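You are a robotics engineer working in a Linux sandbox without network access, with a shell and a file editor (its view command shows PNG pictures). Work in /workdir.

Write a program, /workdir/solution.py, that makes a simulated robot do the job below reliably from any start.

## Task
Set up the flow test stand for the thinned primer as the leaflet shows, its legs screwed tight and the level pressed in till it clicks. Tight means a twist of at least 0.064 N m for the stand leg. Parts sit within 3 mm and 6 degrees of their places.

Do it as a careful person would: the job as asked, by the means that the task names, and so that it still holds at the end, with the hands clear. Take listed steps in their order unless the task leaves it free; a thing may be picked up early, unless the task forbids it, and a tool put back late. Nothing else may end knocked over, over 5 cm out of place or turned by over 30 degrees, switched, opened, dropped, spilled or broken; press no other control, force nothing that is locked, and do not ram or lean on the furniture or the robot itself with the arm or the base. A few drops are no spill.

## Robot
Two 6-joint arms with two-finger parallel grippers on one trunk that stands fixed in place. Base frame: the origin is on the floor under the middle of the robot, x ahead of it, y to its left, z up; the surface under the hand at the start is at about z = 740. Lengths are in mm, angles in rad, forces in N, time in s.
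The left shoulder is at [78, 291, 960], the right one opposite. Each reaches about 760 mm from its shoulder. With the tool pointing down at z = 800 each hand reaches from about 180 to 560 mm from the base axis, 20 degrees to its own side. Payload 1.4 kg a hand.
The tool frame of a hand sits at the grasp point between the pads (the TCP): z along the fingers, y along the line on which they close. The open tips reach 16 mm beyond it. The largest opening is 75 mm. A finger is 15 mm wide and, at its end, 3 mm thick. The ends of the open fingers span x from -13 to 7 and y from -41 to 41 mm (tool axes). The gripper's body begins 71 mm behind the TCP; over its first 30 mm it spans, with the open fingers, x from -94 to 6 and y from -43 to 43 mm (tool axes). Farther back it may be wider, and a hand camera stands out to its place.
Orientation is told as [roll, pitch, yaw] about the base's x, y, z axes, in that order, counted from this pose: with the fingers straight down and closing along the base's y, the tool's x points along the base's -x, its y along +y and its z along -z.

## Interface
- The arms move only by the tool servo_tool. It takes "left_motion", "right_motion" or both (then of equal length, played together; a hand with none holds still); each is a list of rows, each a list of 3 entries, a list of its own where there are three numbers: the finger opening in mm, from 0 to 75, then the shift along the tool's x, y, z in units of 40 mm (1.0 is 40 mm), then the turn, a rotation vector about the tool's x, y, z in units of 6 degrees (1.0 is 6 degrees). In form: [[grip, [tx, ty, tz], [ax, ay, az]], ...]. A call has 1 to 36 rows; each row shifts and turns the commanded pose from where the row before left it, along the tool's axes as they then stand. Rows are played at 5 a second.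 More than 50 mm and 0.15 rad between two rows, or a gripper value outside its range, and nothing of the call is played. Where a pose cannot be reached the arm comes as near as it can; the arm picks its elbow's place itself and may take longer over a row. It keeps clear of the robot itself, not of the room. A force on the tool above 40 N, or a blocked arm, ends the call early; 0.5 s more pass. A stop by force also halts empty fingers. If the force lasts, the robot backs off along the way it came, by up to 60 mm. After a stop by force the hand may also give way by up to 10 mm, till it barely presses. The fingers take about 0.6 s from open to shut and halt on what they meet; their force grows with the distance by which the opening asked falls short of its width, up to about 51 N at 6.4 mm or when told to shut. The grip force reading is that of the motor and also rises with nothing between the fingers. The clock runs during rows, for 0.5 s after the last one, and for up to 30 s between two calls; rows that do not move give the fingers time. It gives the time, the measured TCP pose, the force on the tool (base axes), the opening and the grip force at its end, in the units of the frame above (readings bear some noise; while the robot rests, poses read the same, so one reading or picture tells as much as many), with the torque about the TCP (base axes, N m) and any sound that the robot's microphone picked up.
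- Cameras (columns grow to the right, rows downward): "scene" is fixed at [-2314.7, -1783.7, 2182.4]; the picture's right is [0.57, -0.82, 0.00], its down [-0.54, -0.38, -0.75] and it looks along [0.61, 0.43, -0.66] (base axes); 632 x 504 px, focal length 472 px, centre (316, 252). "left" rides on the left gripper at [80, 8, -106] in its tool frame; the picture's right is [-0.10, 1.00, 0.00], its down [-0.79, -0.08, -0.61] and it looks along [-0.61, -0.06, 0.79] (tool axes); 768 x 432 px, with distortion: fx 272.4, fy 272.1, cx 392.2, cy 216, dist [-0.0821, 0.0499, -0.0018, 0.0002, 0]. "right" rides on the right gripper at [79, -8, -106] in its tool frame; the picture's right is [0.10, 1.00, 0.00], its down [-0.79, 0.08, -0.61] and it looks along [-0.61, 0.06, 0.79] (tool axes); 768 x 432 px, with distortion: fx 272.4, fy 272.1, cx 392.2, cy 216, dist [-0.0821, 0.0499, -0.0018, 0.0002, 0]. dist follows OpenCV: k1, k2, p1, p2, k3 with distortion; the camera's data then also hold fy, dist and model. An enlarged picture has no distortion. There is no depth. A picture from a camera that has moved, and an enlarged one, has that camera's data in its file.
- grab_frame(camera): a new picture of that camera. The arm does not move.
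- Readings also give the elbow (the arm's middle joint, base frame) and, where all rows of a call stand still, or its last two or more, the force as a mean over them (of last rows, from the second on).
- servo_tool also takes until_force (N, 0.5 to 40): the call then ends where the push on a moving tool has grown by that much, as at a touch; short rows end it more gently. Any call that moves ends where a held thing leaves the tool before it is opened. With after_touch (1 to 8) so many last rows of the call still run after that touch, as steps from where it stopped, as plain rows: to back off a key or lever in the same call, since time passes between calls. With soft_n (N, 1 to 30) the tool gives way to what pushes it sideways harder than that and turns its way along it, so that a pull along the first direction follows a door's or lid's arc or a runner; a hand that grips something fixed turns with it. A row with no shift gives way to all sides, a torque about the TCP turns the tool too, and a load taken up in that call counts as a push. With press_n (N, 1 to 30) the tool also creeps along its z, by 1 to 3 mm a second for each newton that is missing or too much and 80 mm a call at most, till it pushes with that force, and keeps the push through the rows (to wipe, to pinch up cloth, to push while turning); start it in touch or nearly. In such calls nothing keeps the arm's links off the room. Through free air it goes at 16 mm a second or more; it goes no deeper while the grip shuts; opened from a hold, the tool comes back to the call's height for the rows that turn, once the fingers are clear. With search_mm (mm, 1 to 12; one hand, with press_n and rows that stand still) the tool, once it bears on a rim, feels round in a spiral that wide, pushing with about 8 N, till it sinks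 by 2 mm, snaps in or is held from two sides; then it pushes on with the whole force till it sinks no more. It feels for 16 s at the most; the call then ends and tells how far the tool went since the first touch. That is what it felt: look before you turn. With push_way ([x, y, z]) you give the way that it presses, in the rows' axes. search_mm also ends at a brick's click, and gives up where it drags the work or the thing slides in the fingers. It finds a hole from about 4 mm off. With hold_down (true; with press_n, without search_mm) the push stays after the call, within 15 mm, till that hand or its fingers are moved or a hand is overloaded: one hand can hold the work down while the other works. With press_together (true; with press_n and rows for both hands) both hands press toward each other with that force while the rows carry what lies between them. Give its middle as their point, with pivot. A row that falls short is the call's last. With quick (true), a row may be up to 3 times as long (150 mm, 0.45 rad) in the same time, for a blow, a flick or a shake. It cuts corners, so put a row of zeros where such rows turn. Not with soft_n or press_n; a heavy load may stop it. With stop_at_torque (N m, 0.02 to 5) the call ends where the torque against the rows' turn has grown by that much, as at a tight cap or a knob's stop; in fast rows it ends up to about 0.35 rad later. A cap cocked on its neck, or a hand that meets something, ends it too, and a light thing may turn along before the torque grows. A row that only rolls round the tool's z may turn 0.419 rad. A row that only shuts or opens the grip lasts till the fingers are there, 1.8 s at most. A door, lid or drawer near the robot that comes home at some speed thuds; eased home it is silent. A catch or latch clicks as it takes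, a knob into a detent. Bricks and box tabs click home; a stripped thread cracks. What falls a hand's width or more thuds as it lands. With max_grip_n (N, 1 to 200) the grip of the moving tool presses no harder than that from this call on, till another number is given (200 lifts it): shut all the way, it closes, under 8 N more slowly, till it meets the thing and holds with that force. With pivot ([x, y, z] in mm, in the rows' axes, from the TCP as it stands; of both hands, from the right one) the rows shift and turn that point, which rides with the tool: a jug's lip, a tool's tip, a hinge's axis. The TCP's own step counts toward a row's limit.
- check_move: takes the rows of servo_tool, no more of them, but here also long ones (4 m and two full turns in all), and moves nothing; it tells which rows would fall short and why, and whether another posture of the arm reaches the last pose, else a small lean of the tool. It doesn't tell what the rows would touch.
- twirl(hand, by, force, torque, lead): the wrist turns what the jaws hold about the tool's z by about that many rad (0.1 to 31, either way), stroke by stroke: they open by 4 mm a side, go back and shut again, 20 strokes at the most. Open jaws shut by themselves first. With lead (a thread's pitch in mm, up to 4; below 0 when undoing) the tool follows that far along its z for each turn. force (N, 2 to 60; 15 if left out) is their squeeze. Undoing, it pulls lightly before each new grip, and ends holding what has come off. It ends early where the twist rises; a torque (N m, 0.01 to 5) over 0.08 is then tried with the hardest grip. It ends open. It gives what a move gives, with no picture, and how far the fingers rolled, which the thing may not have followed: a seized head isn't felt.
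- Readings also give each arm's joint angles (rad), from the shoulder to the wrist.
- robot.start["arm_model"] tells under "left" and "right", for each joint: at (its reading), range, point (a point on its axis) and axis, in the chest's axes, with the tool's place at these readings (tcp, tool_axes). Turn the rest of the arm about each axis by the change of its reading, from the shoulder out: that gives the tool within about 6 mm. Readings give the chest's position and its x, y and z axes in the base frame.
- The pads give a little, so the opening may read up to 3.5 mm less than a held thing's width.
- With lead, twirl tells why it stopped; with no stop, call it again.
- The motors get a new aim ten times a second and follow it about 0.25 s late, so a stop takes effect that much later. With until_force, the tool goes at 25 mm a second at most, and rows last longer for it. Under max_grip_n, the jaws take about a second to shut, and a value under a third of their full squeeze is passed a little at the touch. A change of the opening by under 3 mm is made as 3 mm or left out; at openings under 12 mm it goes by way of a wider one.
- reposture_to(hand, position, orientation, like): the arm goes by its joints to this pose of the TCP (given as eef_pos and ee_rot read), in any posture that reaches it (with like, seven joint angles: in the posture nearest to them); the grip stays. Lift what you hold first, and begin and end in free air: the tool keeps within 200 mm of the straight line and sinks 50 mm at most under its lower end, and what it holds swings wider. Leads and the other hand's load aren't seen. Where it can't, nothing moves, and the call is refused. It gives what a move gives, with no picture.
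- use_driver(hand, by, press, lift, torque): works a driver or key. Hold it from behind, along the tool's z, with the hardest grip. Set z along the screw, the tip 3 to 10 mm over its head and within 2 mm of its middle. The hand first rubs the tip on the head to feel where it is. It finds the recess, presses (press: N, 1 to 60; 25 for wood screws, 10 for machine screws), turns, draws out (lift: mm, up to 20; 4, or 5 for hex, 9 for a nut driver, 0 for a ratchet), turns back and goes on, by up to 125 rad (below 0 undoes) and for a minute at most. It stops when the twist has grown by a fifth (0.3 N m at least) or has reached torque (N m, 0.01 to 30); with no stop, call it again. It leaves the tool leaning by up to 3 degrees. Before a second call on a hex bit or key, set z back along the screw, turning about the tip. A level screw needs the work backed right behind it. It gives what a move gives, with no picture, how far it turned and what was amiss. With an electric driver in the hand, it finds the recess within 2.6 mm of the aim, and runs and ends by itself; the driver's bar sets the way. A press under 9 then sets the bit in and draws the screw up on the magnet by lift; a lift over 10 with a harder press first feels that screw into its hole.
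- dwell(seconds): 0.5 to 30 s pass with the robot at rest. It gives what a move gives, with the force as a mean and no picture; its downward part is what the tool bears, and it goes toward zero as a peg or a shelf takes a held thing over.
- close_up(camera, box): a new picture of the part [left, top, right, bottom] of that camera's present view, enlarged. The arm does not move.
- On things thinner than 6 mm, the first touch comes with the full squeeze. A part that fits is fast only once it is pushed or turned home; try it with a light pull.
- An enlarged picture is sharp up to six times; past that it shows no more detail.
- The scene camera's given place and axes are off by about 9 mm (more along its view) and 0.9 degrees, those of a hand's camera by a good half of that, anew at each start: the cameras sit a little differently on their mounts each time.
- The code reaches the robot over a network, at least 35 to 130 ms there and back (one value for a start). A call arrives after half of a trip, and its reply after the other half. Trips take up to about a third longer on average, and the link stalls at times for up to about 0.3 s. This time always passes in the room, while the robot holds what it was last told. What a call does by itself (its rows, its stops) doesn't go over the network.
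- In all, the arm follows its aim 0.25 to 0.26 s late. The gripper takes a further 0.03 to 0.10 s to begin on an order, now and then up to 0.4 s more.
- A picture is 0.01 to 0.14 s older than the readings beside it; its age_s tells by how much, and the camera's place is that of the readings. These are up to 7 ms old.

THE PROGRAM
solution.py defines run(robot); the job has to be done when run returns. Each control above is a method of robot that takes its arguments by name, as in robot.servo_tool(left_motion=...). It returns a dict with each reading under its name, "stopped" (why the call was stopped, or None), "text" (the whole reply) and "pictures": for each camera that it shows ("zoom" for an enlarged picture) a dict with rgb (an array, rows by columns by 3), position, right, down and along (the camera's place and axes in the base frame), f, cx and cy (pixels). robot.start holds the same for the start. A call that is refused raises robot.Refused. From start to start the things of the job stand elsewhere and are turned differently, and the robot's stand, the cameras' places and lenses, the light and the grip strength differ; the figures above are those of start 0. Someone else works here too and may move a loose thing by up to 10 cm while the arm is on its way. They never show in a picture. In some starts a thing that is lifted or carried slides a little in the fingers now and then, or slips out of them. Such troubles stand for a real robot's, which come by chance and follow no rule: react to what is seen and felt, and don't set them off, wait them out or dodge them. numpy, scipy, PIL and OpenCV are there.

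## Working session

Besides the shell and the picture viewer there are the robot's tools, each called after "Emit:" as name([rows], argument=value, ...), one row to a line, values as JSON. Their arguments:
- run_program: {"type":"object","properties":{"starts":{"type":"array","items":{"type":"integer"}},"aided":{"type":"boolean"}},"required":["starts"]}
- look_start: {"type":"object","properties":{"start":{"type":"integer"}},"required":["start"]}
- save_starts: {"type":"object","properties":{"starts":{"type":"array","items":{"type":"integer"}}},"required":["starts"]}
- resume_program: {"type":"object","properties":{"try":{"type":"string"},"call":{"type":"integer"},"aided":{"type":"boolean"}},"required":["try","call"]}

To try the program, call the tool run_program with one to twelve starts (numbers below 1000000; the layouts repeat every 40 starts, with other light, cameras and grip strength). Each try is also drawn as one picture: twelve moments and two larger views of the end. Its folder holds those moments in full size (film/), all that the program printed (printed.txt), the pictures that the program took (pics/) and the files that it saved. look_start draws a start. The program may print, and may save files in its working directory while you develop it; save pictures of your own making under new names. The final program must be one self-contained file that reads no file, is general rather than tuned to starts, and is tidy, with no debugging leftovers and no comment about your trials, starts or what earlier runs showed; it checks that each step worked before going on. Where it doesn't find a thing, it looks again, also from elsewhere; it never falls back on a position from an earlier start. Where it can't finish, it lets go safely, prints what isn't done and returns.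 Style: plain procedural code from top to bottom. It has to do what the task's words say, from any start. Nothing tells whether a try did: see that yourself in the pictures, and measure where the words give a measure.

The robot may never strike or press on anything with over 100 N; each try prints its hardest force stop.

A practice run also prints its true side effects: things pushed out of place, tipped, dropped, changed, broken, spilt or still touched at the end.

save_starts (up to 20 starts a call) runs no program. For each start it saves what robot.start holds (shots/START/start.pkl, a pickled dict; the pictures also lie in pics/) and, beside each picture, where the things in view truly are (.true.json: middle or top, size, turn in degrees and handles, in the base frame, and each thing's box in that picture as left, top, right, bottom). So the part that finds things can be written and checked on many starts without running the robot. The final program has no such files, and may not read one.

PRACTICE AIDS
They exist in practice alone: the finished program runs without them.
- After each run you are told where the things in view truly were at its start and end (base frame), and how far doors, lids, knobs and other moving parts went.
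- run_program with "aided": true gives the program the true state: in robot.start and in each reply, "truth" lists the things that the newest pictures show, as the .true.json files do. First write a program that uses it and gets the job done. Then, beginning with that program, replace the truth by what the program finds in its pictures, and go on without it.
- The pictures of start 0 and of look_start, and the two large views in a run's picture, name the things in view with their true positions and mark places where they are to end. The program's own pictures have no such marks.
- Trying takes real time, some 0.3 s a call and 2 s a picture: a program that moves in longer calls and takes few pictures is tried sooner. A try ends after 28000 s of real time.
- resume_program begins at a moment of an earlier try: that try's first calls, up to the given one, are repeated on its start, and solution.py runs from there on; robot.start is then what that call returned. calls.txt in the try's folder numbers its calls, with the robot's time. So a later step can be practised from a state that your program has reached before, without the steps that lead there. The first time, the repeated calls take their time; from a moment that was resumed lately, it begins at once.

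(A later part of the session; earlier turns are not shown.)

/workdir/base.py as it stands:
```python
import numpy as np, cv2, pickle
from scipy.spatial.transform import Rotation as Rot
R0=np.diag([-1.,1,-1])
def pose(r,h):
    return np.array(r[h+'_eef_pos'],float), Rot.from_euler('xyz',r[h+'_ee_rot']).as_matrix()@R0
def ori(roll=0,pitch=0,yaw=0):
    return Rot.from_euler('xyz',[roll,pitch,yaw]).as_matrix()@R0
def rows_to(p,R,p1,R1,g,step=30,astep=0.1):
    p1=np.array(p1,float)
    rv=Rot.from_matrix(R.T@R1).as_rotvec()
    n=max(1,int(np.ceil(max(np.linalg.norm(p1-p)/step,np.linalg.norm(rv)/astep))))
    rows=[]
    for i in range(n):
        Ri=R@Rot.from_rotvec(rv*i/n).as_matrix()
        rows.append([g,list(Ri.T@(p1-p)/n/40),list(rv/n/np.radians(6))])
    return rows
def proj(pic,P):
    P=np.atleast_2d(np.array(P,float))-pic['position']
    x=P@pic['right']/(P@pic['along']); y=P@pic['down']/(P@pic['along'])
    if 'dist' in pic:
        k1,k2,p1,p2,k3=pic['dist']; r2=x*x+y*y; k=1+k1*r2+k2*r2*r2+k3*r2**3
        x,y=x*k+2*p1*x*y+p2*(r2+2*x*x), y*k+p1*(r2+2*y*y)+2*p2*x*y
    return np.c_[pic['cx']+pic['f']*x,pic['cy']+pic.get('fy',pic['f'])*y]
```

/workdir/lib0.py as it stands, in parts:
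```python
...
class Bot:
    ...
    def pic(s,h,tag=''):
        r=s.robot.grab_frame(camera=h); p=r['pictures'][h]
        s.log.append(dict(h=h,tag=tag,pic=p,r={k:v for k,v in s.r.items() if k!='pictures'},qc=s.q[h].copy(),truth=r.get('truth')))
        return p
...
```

View /workdir/v/b.png

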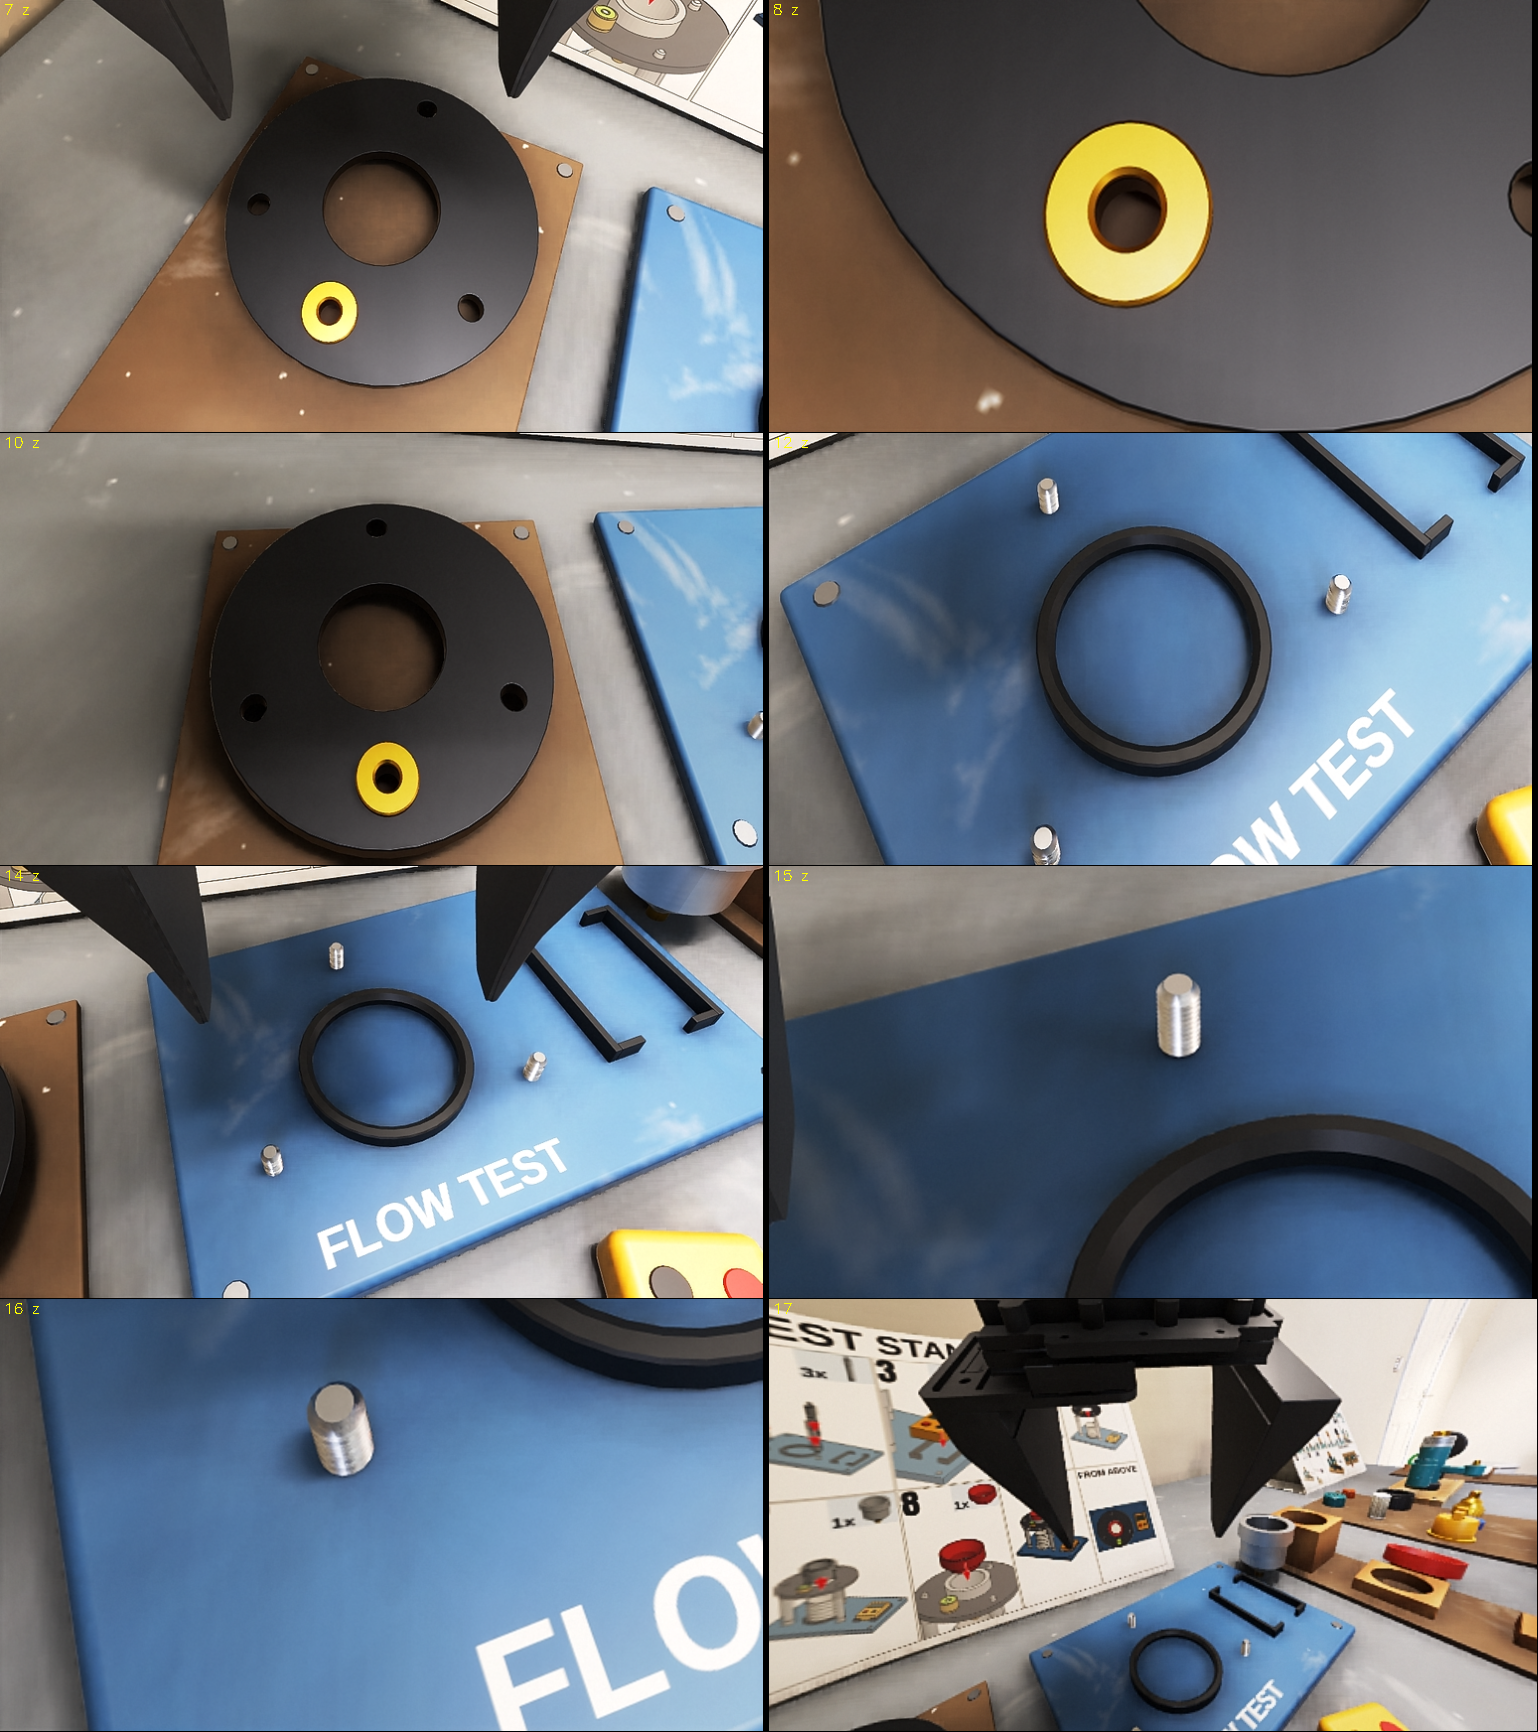

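View /workdir/v/c.png

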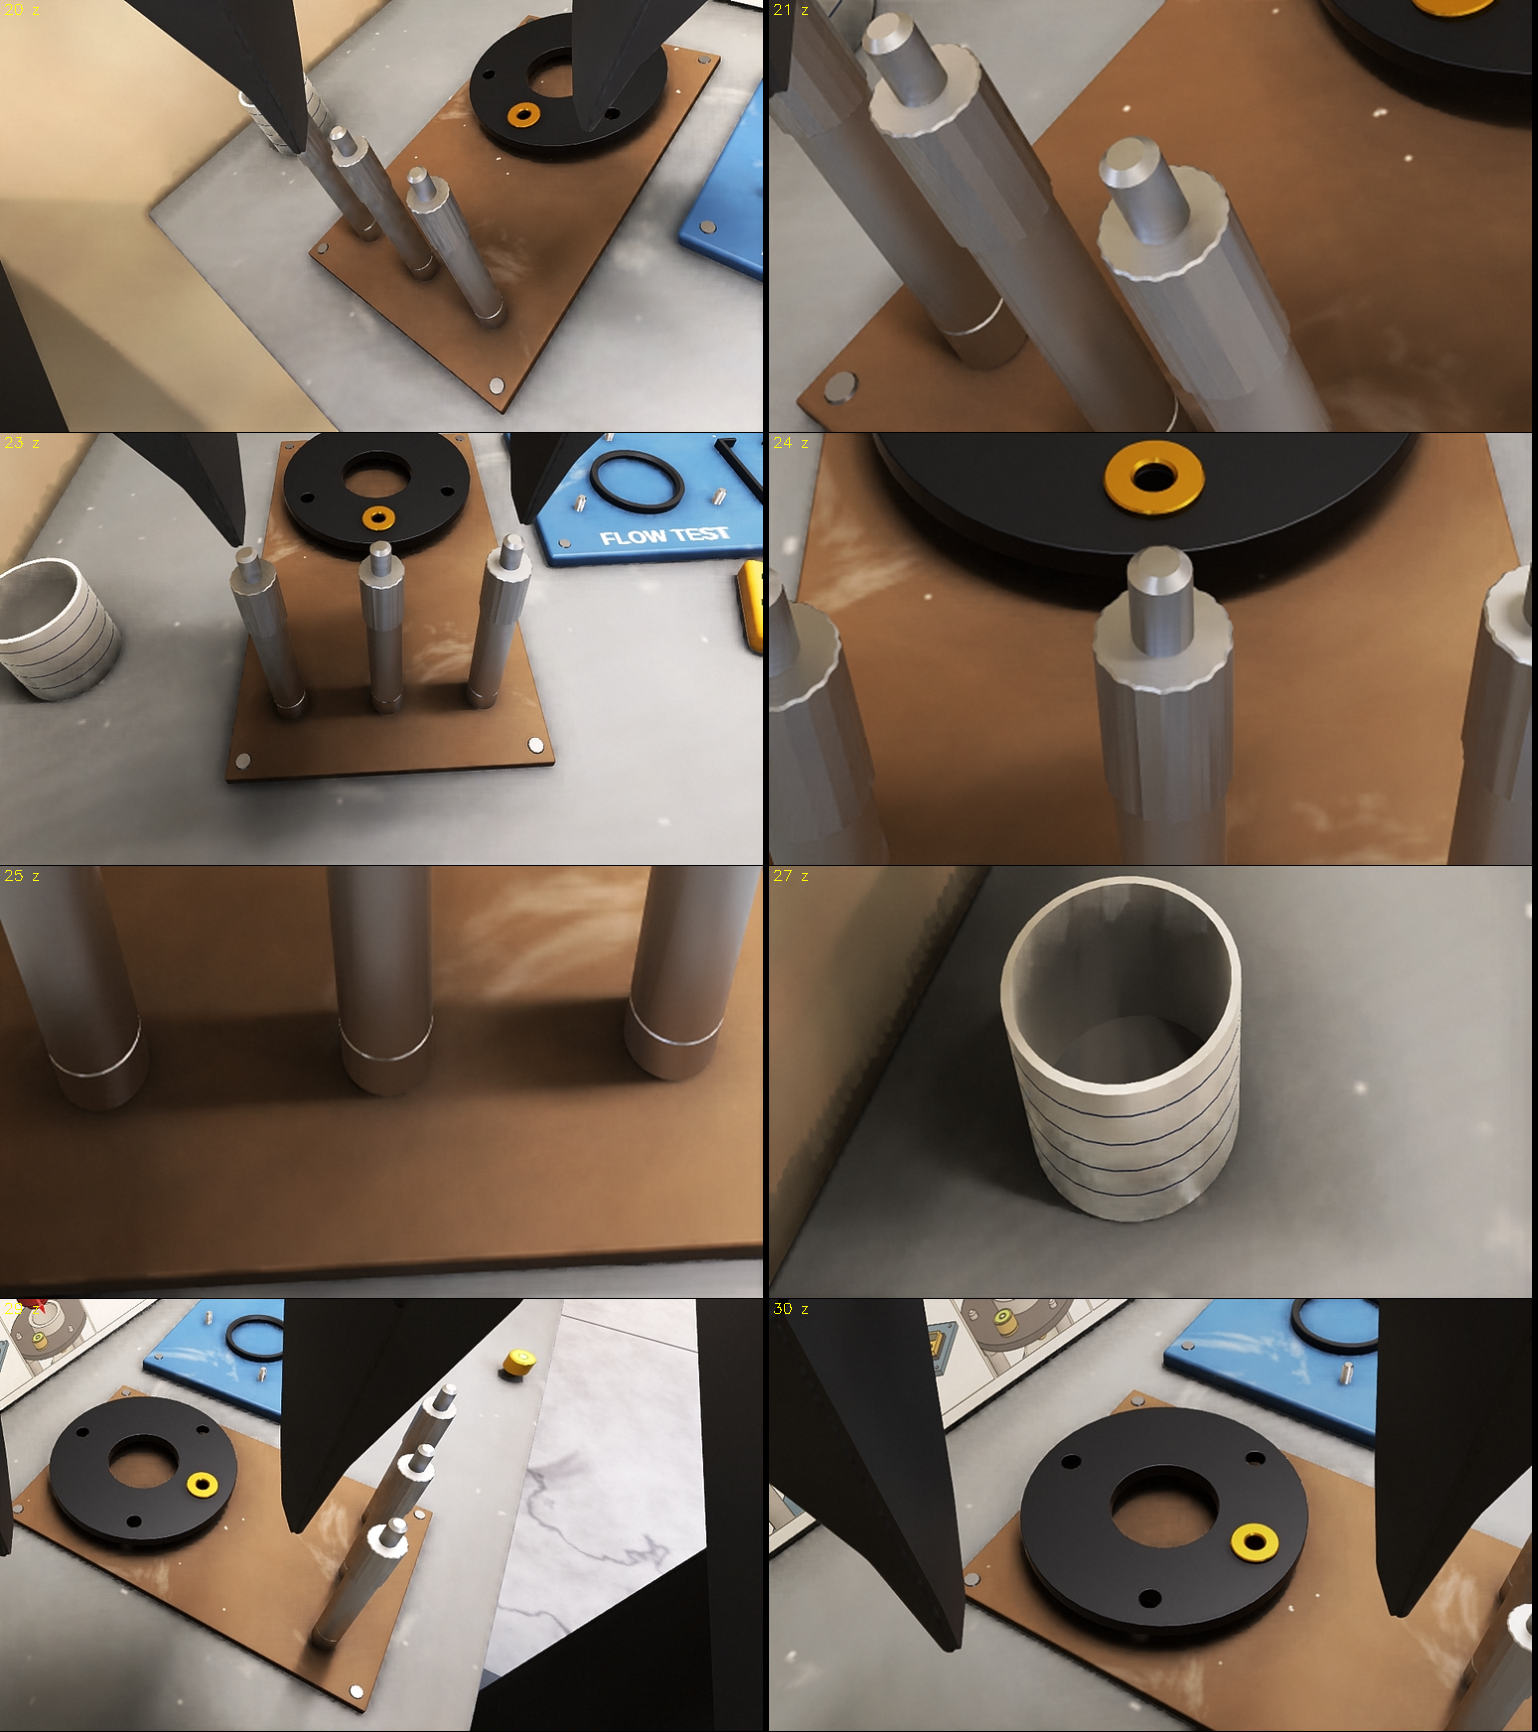

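View /workdir/v/a.png

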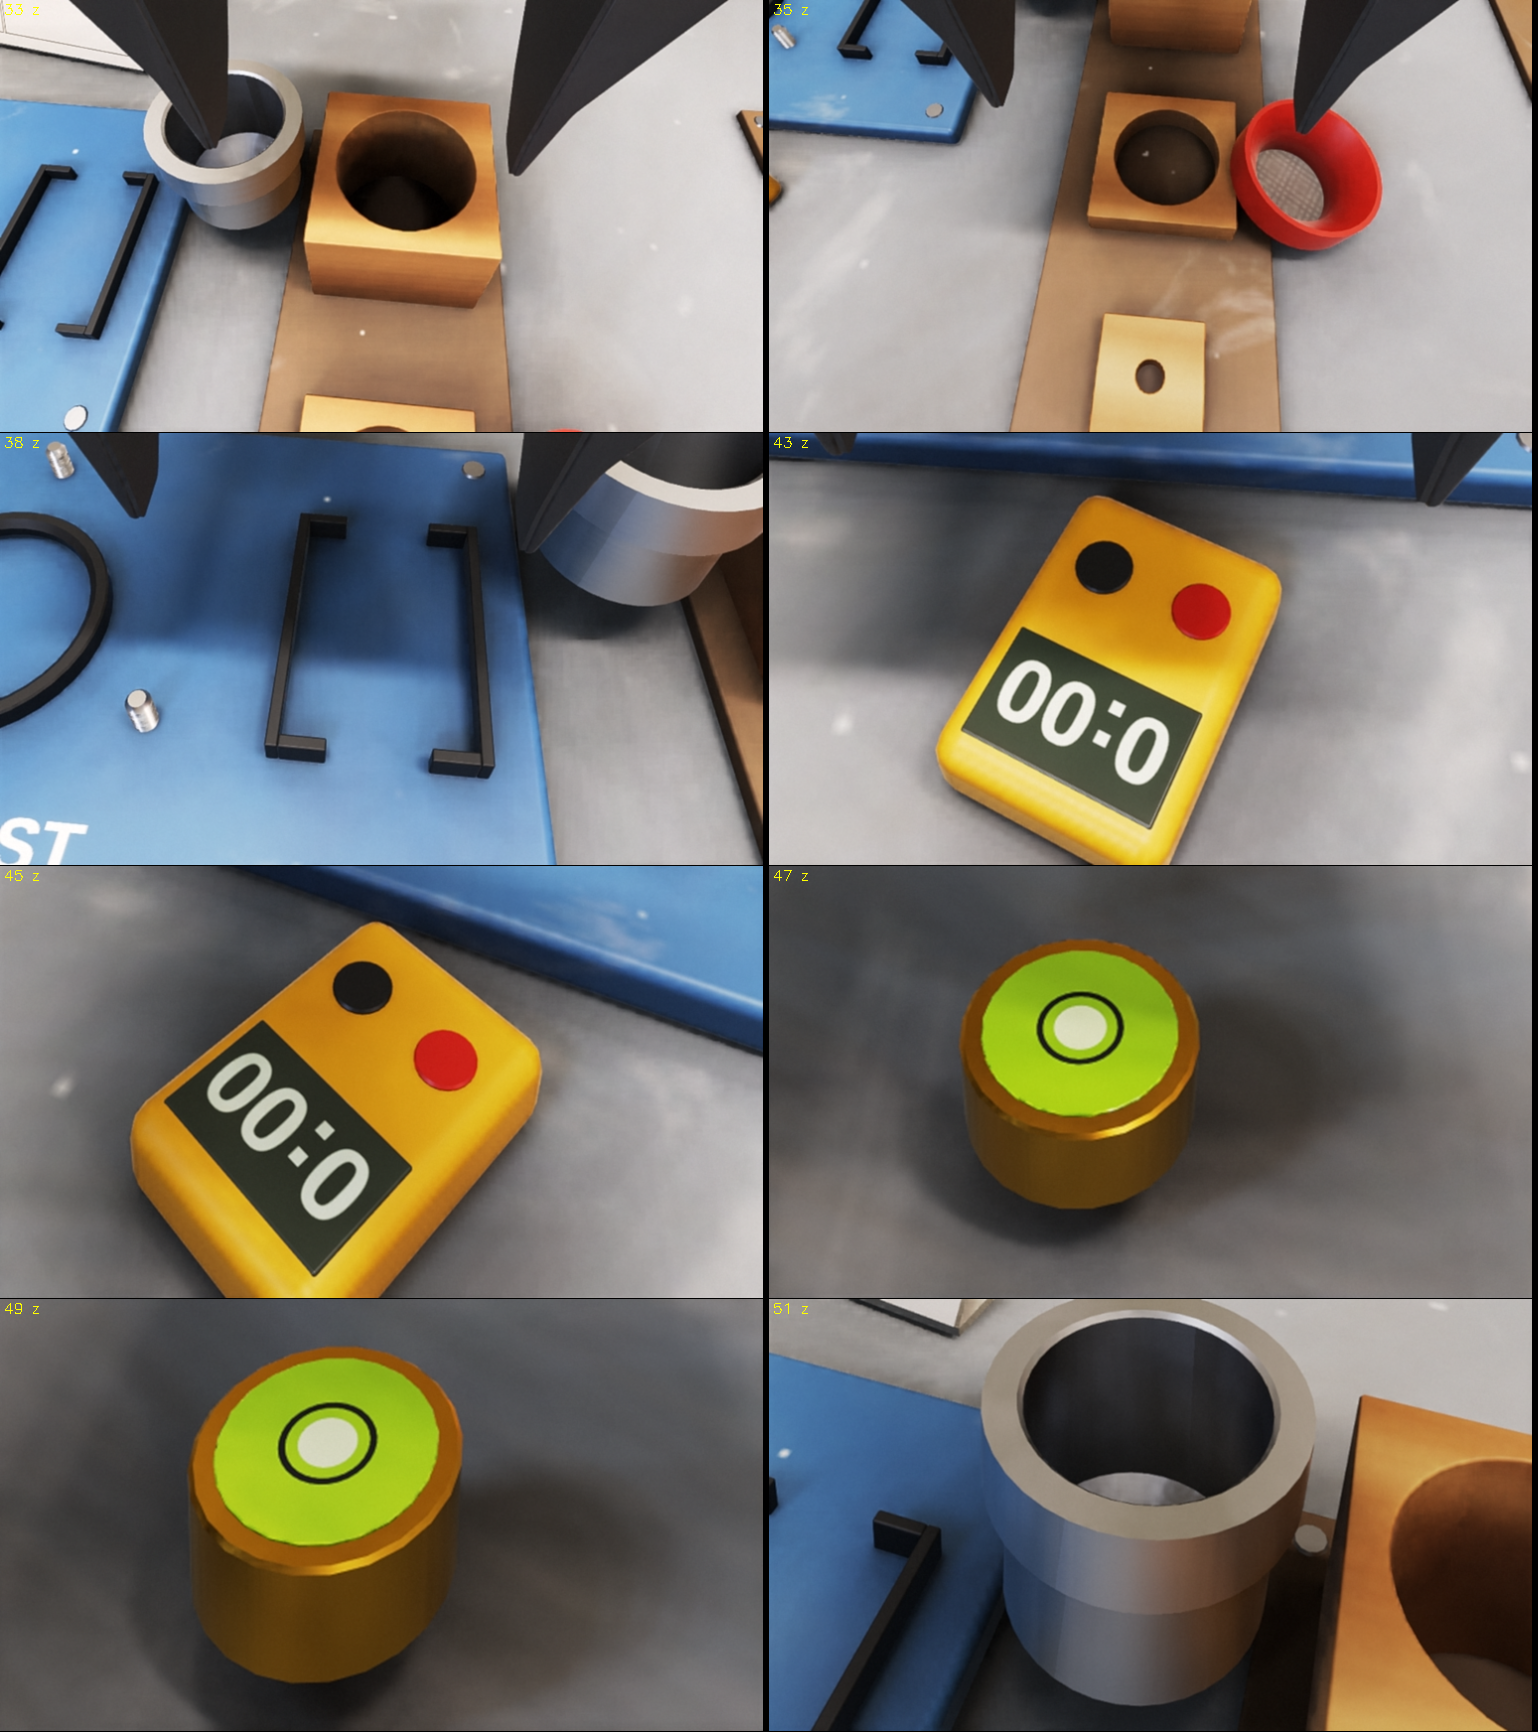

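```bash
cd /workdir; cat > ba0.py <<'E'
import pickle,cv2,numpy as np
from base import *
D=pickle.load(open('runs/006_start0/log.pkl','rb')); L=D['log']
# crops with the predicted screw positions, for hand labelling
def undist(pic,uv):
    uv=np.atleast_2d(np.array(uv,float))
    K=np.array([[pic['f'],0,pic['cx']],[0,pic.get('fy',pic['f']),pic['cy']],[0,0,1]])
    return cv2.undistortPointsIter(uv[:,None],K,np.array(pic.get('dist',np.zeros(5)),float),None,None,(3,30,1e-9))[:,0]
def ray(pic,uv):
    n=undist(pic,uv); return n[:,:1]*pic['right']+n[:,1:]*pic['down']+pic['along']
def onplane(pic,uv,z):
    d=ray(pic,uv); return pic['position']+d*((z-pic['position'][2])/d[:,2:])
if __name__=='__main__':
    import sys
    ims=[]
    for i in map(int,sys.argv[1:]):
        a=cv2.resize(L[i]['pic']['rgb'][:,:,::-1],None,fx=2,fy=2,interpolation=cv2.INTER_CUBIC)
        ims.append(a)
    cv2.imwrite('v/a.png',np.vstack(ims))
E
python3 ba0.py 41 2
```

```text
(no output)
```

View /workdir/v/a.png

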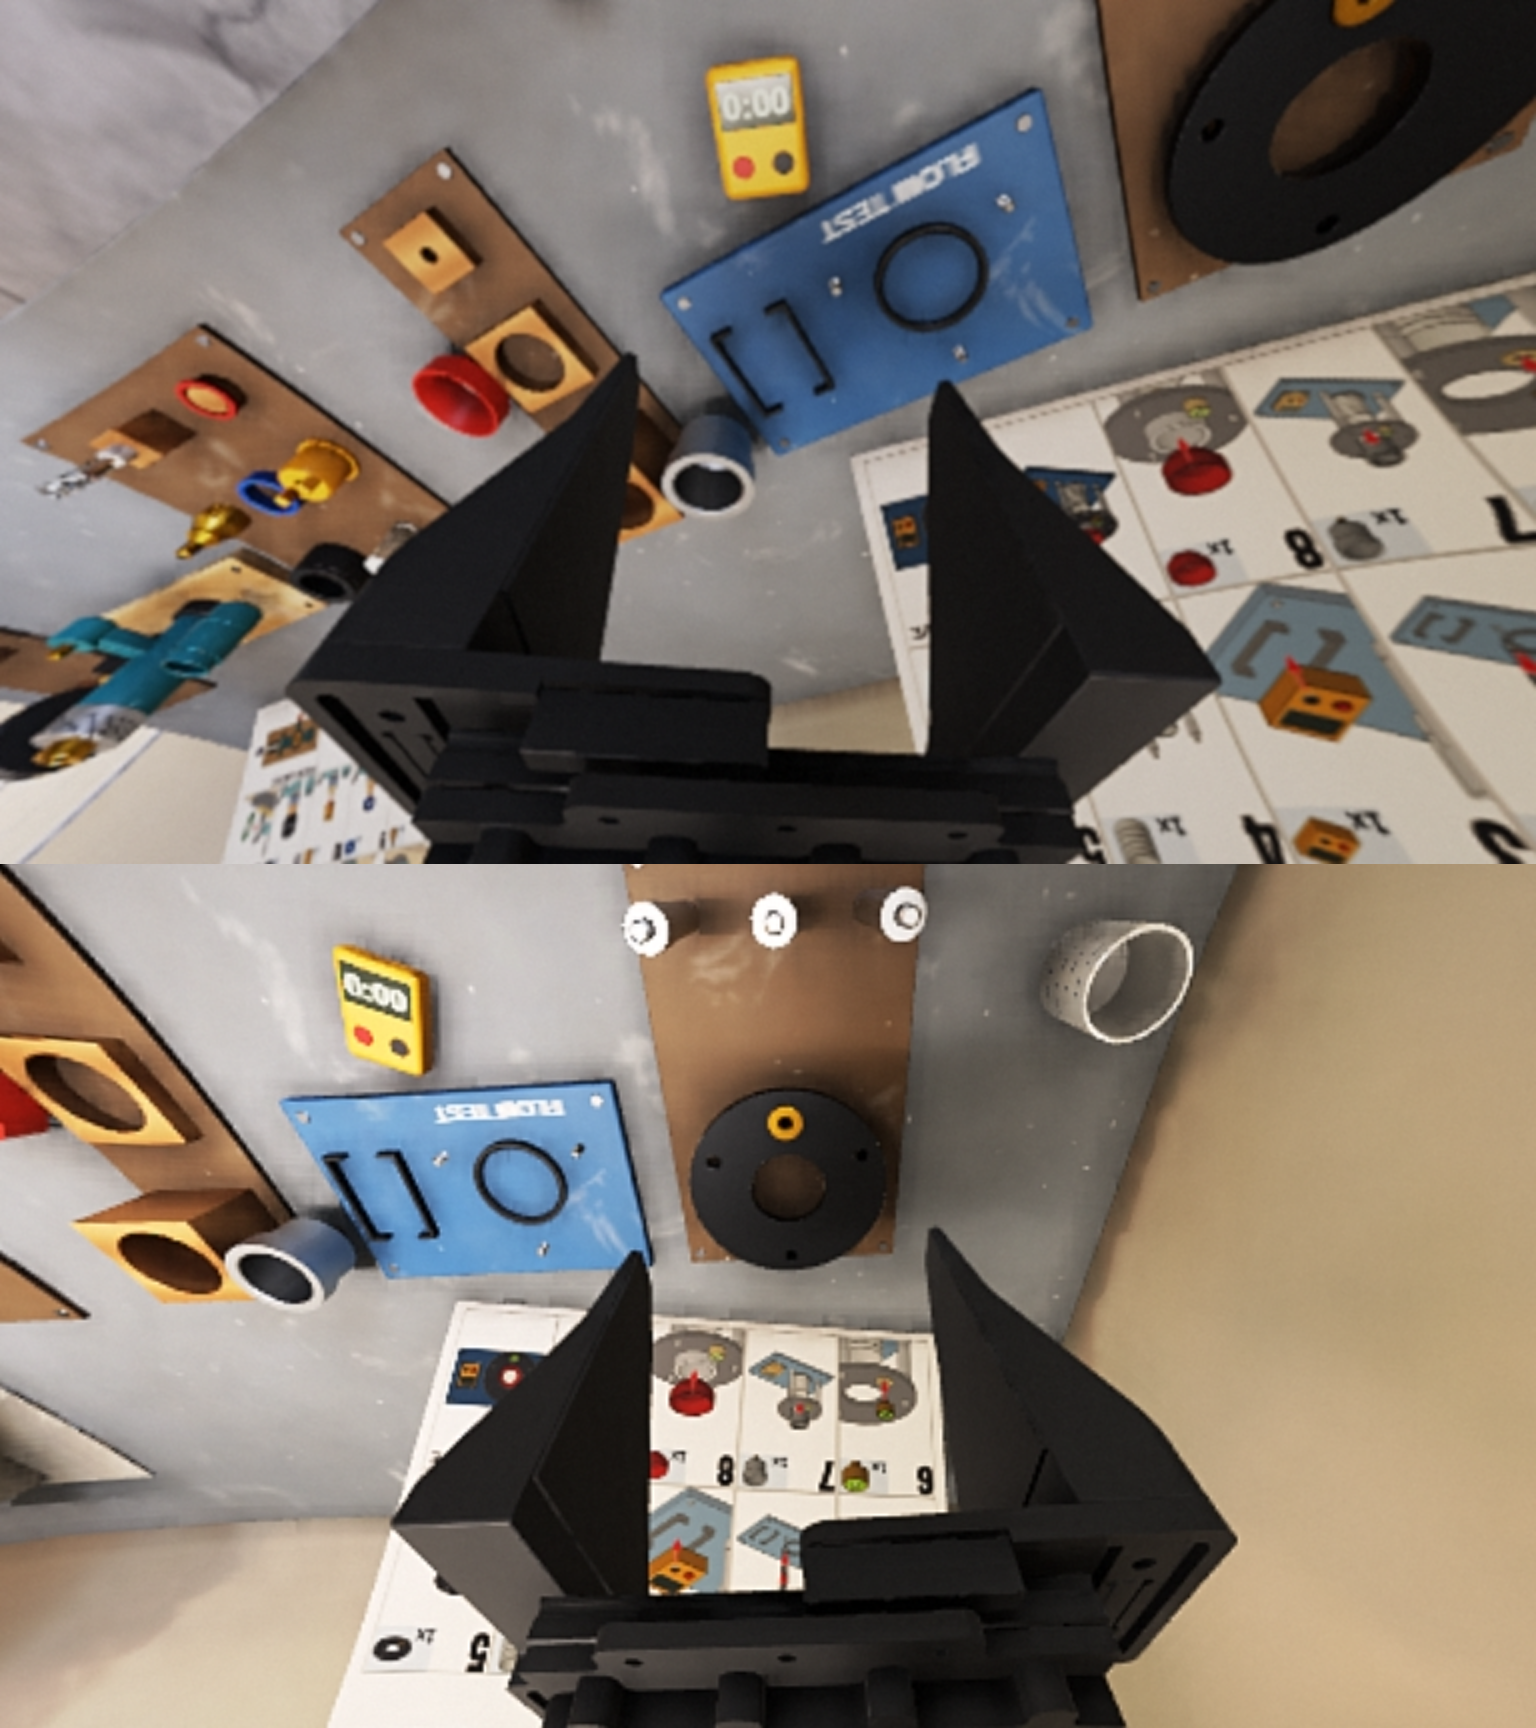

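```bash
cd /workdir; cat > ba1.py <<'E'
import pickle,cv2,numpy as np,sys
from base import *
from ba0 import undist,ray,onplane,L
from scipy.optimize import least_squares
from scipy.sparse import lil_matrix
sift=cv2.SIFT_create(contrastThreshold=0.015)
st=[];k=-1
for l in L:
    if l['tag']!='z': k+=1
    st.append(k)
st=np.array(st); NS=k+1
F=[]
for l in L:
    g=cv2.cvtColor(l['pic']['rgb'],cv2.COLOR_RGB2GRAY)
    kp,de=sift.detectAndCompute(g,None)
    uv=np.array([p.pt for p in kp]); 
    keep=cv2.blur(g,(15,15))[uv[:,1].astype(int),uv[:,0].astype(int)]>45
    uv=uv[keep]; de=de[keep]; de=np.sqrt(de/de.sum(1,keepdims=True))
    F.append((uv,de,ray(l['pic'],uv)))
M=[]
bf=cv2.BFMatcher()
for i in range(len(L)):
    for j in range(i):
        if st[i]==st[j]: continue
        m=[a for a,b in bf.knnMatch(F[i][1],F[j][1],k=2) if a.distance<0.8*b.distance]
        if len(m)<8: continue
        a=np.array([x.queryIdx for x in m]); b=np.array([x.trainIdx for x in m])
        d1=F[i][2][a]; d2=F[j][2][b]; d1=d1/np.linalg.norm(d1,axis=1)[:,None]; d2=d2/np.linalg.norm(d2,axis=1)[:,None]
        o=L[j]['pic']['position']-L[i]['pic']['position']
        c=(d1*d2).sum(1); t1=((d1@o)-c*(d2@o))/(1-c*c+1e-9); t2=(c*(d1@o)-(d2@o))/(1-c*c+1e-9)
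        gap=np.linalg.norm(d1*t1[:,None]-o-d2*t2[:,None],axis=1)
        P=L[i]['pic']['position']+d1*t1[:,None]
        ok=(t1>60)&(t2>60)&(gap<0.08*(t1+t2))&(P[:,2]>660)&(P[:,2]<1050)&(t1<800)
        if ok.sum()<8: continue
        a,b=a[ok],b[ok]
        n1=undist(L[i]['pic'],F[i][0][a]); n2=undist(L[j]['pic'],F[j][0][b])
        E,inl=cv2.findEssentialMat(n1,n2,np.eye(3),cv2.RANSAC,0.999,1.0/272)
        if inl is None or inl.sum()<10: continue
        for x,y in zip(a[inl[:,0]>0],b[inl[:,0]>0]): M.append(((i,x),(j,y)))
par={}
def find(x):
    while par.setdefault(x,x)!=x: x=par[x]
    return x
for a,b in M: par[find(a)]=find(b)
T={}
for x in list(par): T.setdefault(find(x),[]).append(x)
T=[t for t in T.values() if len({i for i,_ in t})==len(t) and len({st[i] for i,_ in t})>=2]
print(len(M),len(T),np.bincount([st[i] for t in T for i,_ in t]))
obs=[(k,i,*undist(L[i]['pic'],F[i][0][x])[0],L[i]['pic']['f']) for k,t in enumerate(T) for i,x in t]
pickle.dump((np.array(obs),st),open('obs.pkl','wb'))
E
time python3 ba1.py
```

```text
13028 2922 [225 336 413 406 314 396 533 399 411 250 281 300 229 186 442 257 356 260
 278 324 424 221 326  93 159 252 382 110 319]
real	0m16.465s
user	0m23.439s
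sys	0m0.735s
```

```bash
cd /workdir; cat > ba2.py <<'E'
import pickle,cv2,numpy as np,sys
from base import *
from ba0 import L
import scipy.sparse as sp, scipy.sparse.linalg as spl
np.set_printoptions(precision=2,suppress=True,linewidth=200)
obs,st=pickle.load(open('obs.pkl','rb')); NS=st.max()+1
first=[list(st).index(k) for k in range(NS)]
def axes(p):
    U,_,V=np.linalg.svd(np.c_[p['right'],p['down'],p['along']]); return U@V
R=np.array([axes(L[i]['pic']) for i in first]); C=np.array([L[i]['pic']['position'] for i in first]); R_0=R.copy(); C_0=C.copy()
k=obs[:,0].astype(int); s=st[obs[:,1].astype(int)]; n=obs[:,2:4]; f=obs[:,4]; NP=k.max()+1
d=np.einsum('nij,nj->ni',R[s],np.c_[n,np.ones(len(n))]); d/=np.linalg.norm(d,axis=1)[:,None]
A=np.zeros((NP,3,3)); b=np.zeros((NP,3)); Q=np.eye(3)-d[:,:,None]*d[:,None]
np.add.at(A,k,Q); np.add.at(b,k,np.einsum('nij,nj->ni',Q,C[s])); A[:,2,2]+=0.02; b[:,2]+=0.02*750
X=np.linalg.solve(A,b[...,None])[...,0]; off=np.zeros(2)
for it,c in enumerate([30,20,10,10,5,5,3,3,2,2]+[1]*15+[0.6]*10):
    P=np.einsum('nji,nj->ni',R[s],X[k]-C[s]); z=np.maximum(P[:,2],20)
    e=(P[:,:2]/z[:,None]-n)*f[:,None]-off
    w=1/np.sqrt(1+(e**2).sum(1)/c**2)*(P[:,2]>20)
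    Jp=np.zeros((len(k),2,3)); Jp[:,0,0]=Jp[:,1,1]=f/z; Jp[:,:,2]=-f[:,None]*P[:,:2]/z[:,None]**2
    JX=Jp@R[s].transpose(0,2,1); Jr=np.cross(JX,(X[k]-C[s])[:,None,:])
    vals=np.concatenate([JX,-JX,Jr,-np.broadcast_to(np.eye(2),(len(k),2,2))],2)*w[:,None,None]
    cols=np.c_[3*k[:,None]+np.arange(3),3*NP+6*s[:,None]+np.arange(6),np.tile(3*NP+6*NS+np.arange(2),(len(k),1))]
    J=sp.csr_matrix((vals.ravel(),(np.repeat(np.arange(2*len(k)),11),np.repeat(cols,2,0).ravel())))
    pw=np.r_[np.full(3*NP,1e-6),np.tile([1/30**2]*3+[1/.3**2]*3,NS),1,1]
    pe=np.r_[np.zeros(3*NP),np.c_[C-C_0,Rot.from_matrix(R@R_0.transpose(0,2,1)).as_rotvec()].ravel(),off]
    dx=-spl.spsolve((J.T@J+sp.diags(pw+np.r_[np.full(3*NP,1e-3),np.zeros(6*NS+2)])).tocsc(),J.T@(e*w[:,None]).ravel()+pw*pe)
    X+=dx[:3*NP].reshape(-1,3); dc=dx[3*NP:-2].reshape(-1,6); C+=dc[:,:3]; R=Rot.from_rotvec(dc[:,3:]).as_matrix()@R; off+=dx[-2:]
print(np.median(np.linalg.norm(e,axis=1)),off)
for i in range(NS): print(first[i],L[first[i]]['h'],C[i]-C_0[i],np.degrees(Rot.from_matrix(R[i]@R_0[i].T).as_rotvec()),np.median(np.linalg.norm(e[s==i],axis=1)).round(2))
good=np.array([np.linalg.norm(e[k==j],axis=1).max()<1 and (k==j).sum()>=3 for j in range(NP)])
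pickle.dump((R,C,X[good],st,off),open('ba.pkl','wb'))
E
time python3 ba2.py
```

```text
0.254303063082559 [0.73 0.69]
0 left [-0.7  -6.2   3.39] [0.71 1.   2.51] 0.37
1 right [-0.01  5.34 -6.32] [-1.07 -0.77 -1.55] 0.33
2 left [-2.24 -8.07  3.41] [0.46 1.02 2.27] 0.27
4 left [-2.73 -8.85  4.45] [0.52 1.06 2.35] 0.22
6 left [-0.21 -7.16  4.92] [0.3  1.15 2.3 ] 0.18
9 left [-2.44 -5.98  3.83] [-0.45  1.4   2.39] 0.23
11 left [-6.61 -2.07  2.98] [0.7  1.67 2.33] 0.21
13 left [-5.95 -3.13  4.56] [0.76 1.36 2.17] 0.23
17 left [-7.52 -2.24  3.51] [0.13 2.31 1.65] 0.26
18 left [-2.47 -2.94  2.84] [1.19 0.92 2.55] 0.29
19 left [ 2.93 -3.67  1.73] [0.65 0.07 2.48] 0.25
22 left [-0.74 -5.96  4.64] [0.22 1.1  2.24] 0.31
26 left [ 2.12 -9.35  4.74] [-1.08  0.7   2.07] 0.25
28 left [-6.54 -6.55  3.24] [0.04 0.58 2.68] 0.31
31 right [-2.7   4.04 -5.75] [-0.79 -0.46 -1.6 ] 0.24
32 right [-3.4   5.72 -4.15] [-0.76 -0.3  -1.37] 0.22
34 right [-2.06  5.09 -4.56] [-0.83 -0.41 -1.61] 0.24
37 right [-0.68  2.33 -3.5 ] [-0.84 -0.42 -1.71] 0.2
39 right [-1.97  5.34 -3.45] [-0.92 -0.74 -2.04] 0.27
40 right [-2.95  7.59 -0.03] [-0.59 -0.4  -1.89] 0.29
41 right [-0.9  -0.21 -6.6 ] [-0.87 -0.42 -1.29] 0.27
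42 right [ 1.22  2.81 -3.98] [-1.12 -0.61 -1.75] 0.2
44 right [ 1.86  5.6  -0.5 ] [-0.6  -0.54 -2.01] 0.37
46 right [ 1.29  5.71 -0.66] [-0.8  -0.86 -1.87] 0.36
48 right [-6.04  3.07 10.25] [-0.74  0.18 -1.59] 0.69
50 right [-2.17  6.47  0.22] [-0.24 -0.2  -1.68] 0.25
52 right [-0.6   7.48 -1.83] [-0.37 -0.2  -1.66] 0.18
54 right [-4.32  7.49 -7.46] [-0.39 -0.22 -1.45] 0.24
55 right [-1.22  5.55 -6.58] [-0.7  -0.59 -1.63] 0.26
real	1m15.667s
user	1m11.682s
sys	0m3.959s
```

```bash
cd /workdir; cat > edge.py <<'E'
import pickle,cv2,numpy as np
from scipy.spatial.transform import Rotation as Rot
np.set_printoptions(precision=2,suppress=True,linewidth=200)
def rotm(v): return cv2.Rodrigues(np.asarray(v,float))[0]
def mkview(p,R=None,C=None,off=0.5):
    if R is None:
        U,_,V=np.linalg.svd(np.c_[p['right'],p['down'],p['along']]); R=U@V; C=p['position']
    return dict(rgb=p['rgb'],im=cv2.GaussianBlur(np.sqrt(p['rgb'].astype(np.float32)+4),(0,0),0.7),R=R,C=np.array(C,float),f=np.array([p['f'],p.get('fy',p['f'])]),c=np.array([p['cx'],p['cy']])-off,dist=np.array(p.get('dist',np.zeros(5)),float))
def pc(v,Q):
    z=np.maximum(Q[:,2],1); x=Q[:,0]/z; y=Q[:,1]/z
    k1,k2,p1,p2,k3=v['dist']; r2=x*x+y*y; k=1+r2*(k1+r2*(k2+r2*k3))
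    return np.c_[x*k+2*p1*x*y+p2*(r2+2*x*x), y*k+p1*(r2+2*y*y)+2*p2*x*y]*v['f']+v['c']
def pr(v,P): return pc(v,(np.atleast_2d(P)-v['C'])@v['R'])
def rays(v,uv):
    K=np.array([[v['f'][0],0,v['c'][0]],[0,v['f'][1],v['c'][1]],[0,0,1]])
    n=cv2.undistortPointsIter(np.atleast_2d(np.array(uv,float))[:,None],K,v['dist'],None,None,(3,30,1e-9))[:,0]
    return np.c_[n,np.ones(len(n))]@v['R'].T
def onz(v,uv,z):
    d=rays(v,uv); return v['C']+d*((z-v['C'][2])/d[:,2:])
def circle(c,r,n=48,a0=0,a1=2*np.pi):
    a=a0+(a1-a0)*(np.arange(n)+.5)/n
    return np.c_[c[0]+r*np.cos(a),c[1]+r*np.sin(a),np.full(n,c[2]),-np.sin(a),np.cos(a),0*a]
def line(a,b,n=20):
    a=np.array(a,float);b=np.array(b,float); t=(np.arange(n)+.5)/n
    return np.c_[a+(b-a)*t[:,None],np.tile((b-a)/np.linalg.norm(b-a),(n,1))]
def search(v,uv,nr,W,K=3):
    t=np.arange(-W-1,W+1.01,0.5); tg=nr[:,::-1]*[1,-1]
    pro=0
    for s in (-1,0,1):
        xy=(uv[:,None]+t[None,:,None]*nr[:,None]+s*tg[:,None]).astype(np.float32)
        pro=pro+cv2.remap(v['im'],xy[...,0],xy[...,1],cv2.INTER_LINEAR,borderMode=cv2.BORDER_REPLICATE)
    g=np.linalg.norm(pro[:,2:]-pro[:,:-2],axis=2)/3
    m=g[:,1:-1]; pk=np.where((m>g[:,:-2])&(m>=g[:,2:]),m,0)
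    i=np.argsort(-pk,axis=1)[:,:K]; r=np.arange(len(uv))[:,None]
    a,b,c=g[r,i],g[r,i+1],g[r,i+2]
    return t[i+2]+0.25*(a-c)/np.minimum(a-2*b+c,-1e-6),pk[r,i]
def fit(fn,x,views,sig,Ws=(8,5,3,2,2),gmin=0.25,x0=None,verbose=False):
    # fn(x,i,v) -> N x 6 points and tangents in the camera's axes
    x=np.array(x,float); sig=np.array(sig,float); x0=x.copy() if x0 is None else x0
    for W in Ws:
        D=[]
        for i,v in enumerate(views):
            E=fn(x,i,v); uv=pc(v,E[:,:3]); tg=pc(v,E[:,:3]+0.1*E[:,3:])-uv; ln=np.linalg.norm(tg,axis=1)+1e-9
            h,w=v['im'].shape[:2]
            ok=np.isfinite(uv).all(1)&(E[:,2]>20)&(uv>3).all(1)&(uv<[w-4,h-4]).all(1)
            if not ok.any(): continue
            nr=(tg/ln[:,None])[ok,::-1]*[1,-1]; uv=uv[ok]
            d,g=search(v,uv,nr,W)
            J=np.array([((pc(v,fn(x+np.eye(len(x))[k]*sig[k]*1e-3,i,v)[ok,:3])-uv)*nr).sum(1)*1e3 for k in range(len(x))]).T
            D.append((np.nan_to_num(J),d,g,np.full(len(d),i)))
        J,d,g,vi=[np.concatenate(a) for a in zip(*D)]
        dx=np.zeros(len(x)); s=np.clip(g/gmin-1,0,None); s=s/(s+2)
        for c in np.geomspace(W*0.7,max(0.6,W*0.25),6):
            e=d-(J@dx)[:,None]; w=s/(1+(e/c)**2)**2; j=w.argmax(1); r=np.arange(len(j)); w=w[r,j]/c**2*0.2
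            H=J.T@(J*w[:,None])+np.eye(len(x))
            dx=np.linalg.solve(H,J.T@(w*d[r,j])-(x-x0)/sig)
        x=x+dx*sig
    good=(np.abs(e[r,j])<1)&(s[r,j]>0)
    if verbose: print('inl',good.mean().round(2),len(good),'rms',np.sqrt((e[r,j][good]**2).mean()).round(2))
    return x,np.sqrt(np.diag(np.linalg.inv(H)))*sig,good.mean()
def tocam(v,E): return np.c_[(E[:,:3]-v['C'])@v['R'],E[:,3:]@v['R']]
def draw(v,E,s=1,col=(0,255,0),im=None):
    a=cv2.resize(v['rgb'],None,fx=s,fy=s,interpolation=cv2.INTER_CUBIC) if im is None else im
    Q=tocam(v,E); uv=pc(v,Q[:,:3])[Q[:,2]>20]
    for u in uv:
        if np.isfinite(u).all() and np.abs(u).max()<5000: cv2.circle(a,tuple(np.round(((u+.5)*s-.5)*16).astype(int)),10,col,-1,cv2.LINE_AA,4)
    return a
def save(ims,cols=2,name='v/a.png',flip=True):
    h=max(a.shape[0] for a in ims); w=max(a.shape[1] for a in ims)
    ims=[np.pad(a[::-1,::-1] if flip else a,((0,h-a.shape[0]),(0,w-a.shape[1]),(0,0))) for a in ims]
    while len(ims)%cols: ims.append(np.zeros_like(ims[0]))
    cv2.imwrite(name,np.vstack([np.hstack(ims[i:i+cols]) for i in range(0,len(ims),cols)])[:,:,::-1])
E
cat > g1.py <<'E'
from edge import *
L=pickle.load(open('runs/006_start0/log.pkl','rb'))['log']
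R,C,X,st,off=pickle.load(open('ba.pkl','rb'))
# pixel convention: compare zoom with its parent
for i in (3,5,7,10,12,14,20,23,33,35,38,43):
    j=i
    while L[j]['tag']=='z': j-=1
    a=mkview(L[i]['pic']); b=mkview(L[j]['pic'])
    h,w=a['rgb'].shape[:2]; u,v=np.meshgrid(np.arange(w),np.arange(h))
    uv=pr(b,a['C']+100*rays(a,np.c_[u.ravel(),v.ravel()])).reshape(h,w,2).astype(np.float32)
    g1=cv2.remap(cv2.cvtColor(b['rgb'],7),uv[...,0],uv[...,1],cv2.INTER_CUBIC).astype(np.float32); g2=cv2.GaussianBlur(cv2.cvtColor(a['rgb'],7).astype(np.float32),(0,0),1.5)
    M=np.eye(2,3,dtype=np.float32); cc,M=cv2.findTransformECC(g2,g1,M,cv2.MOTION_AFFINE,(3,100,1e-6))
    print(i,cc,(M@[w/2,h/2,1]-[w/2,h/2])*b['f']/a['f'],M[0,0]-1,M[1,1]-1,np.abs(a['R']-b['R']).max(),L[i]['pic']['cx'],L[i]['pic']['cy'])
m=(X[:,2]<765)&(X[:,2]>720)&(X[:,0]<600)
import collections
print(np.histogram(X[m,2],bins=np.arange(720,766,1)))
E
python3 g1.py
```

```text
3 0.988716454714376 [-0.49 -0.14] -0.0008903742 -0.0043290854 0.00011607172800902083 407.7 553.6
5 0.9905145257652992 [-0.53 -0.25] 0.0033551455 0.0007916689 8.900247547471984e-05 382.1 438.7
7 0.9836056963315567 [-0.5  -0.68] -0.0016328096 -0.0004066229 7.358695053677478e-05 394.8 380.5
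10 0.985353088196585 [-0.49 -0.26] 0.0021704435 -0.00859201 0.00012420619981699105 389.7 553.6
12 0.9785633840649741 [-0.5  -0.26] 0.0010882616 -0.0020794868 9.422624257526824e-05 412.1 662.5
14 0.9834077815307768 [-0.46 -0.19] 0.0014153719 -0.0006622672 0.00014188342618859373 416.9 342.6
20 0.9893467909804513 [-0.16  0.05] -0.00015258789 -0.0023677945 9.44810514851846e-05 320.0 346.8
23 0.9876476417531918 [-0.38 -0.04] 0.001437664 -0.00024616718 3.2720213979445245e-05 382.4 386.6
33 0.9855168736851 [-0.3  -0.05] 0.0009021759 -0.0013360977 5.433558800910232e-05 398.5 334.8
35 0.9876053718123686 [-0.21 -0.08] 0.0014156103 0.0012384653 6.387682238051529e-05 380.5 376.8
38 0.9796906578572948 [-0.35 -0.1 ] 0.00096714497 0.00039327145 8.710741586129278e-05 428.4 413.2
43 0.9667071182195661 [-0.38 -0.17] 0.0061131716 0.005928755 0.00011271723472983108 392.6 510.4
(array([ 0,  0,  0,  0,  0,  0,  0,  0,  0,  0,  0,  0,  0,  0,  0,  0,  0,  0,  0,  0,  0,  0,  0,  0,  1,  0,  5,  3,  6,  4,  7,  3,  4,  4, 14,  6,  3,  2, 28, 50,  8,  7,  3,  1,  9]), array([720, 721, 722, 723, 724, 725, 726, 727, 728, 729, 730, 731, 732, 733, 734, 735, 736, 737, 738, 739, 740, 741, 742, 743, 744, 745, 746, 747, 748, 749, 750, 751, 752, 753, 754, 755, 756, 757,
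       758, 759, 760, 761, 762, 763, 764, 765]))
```

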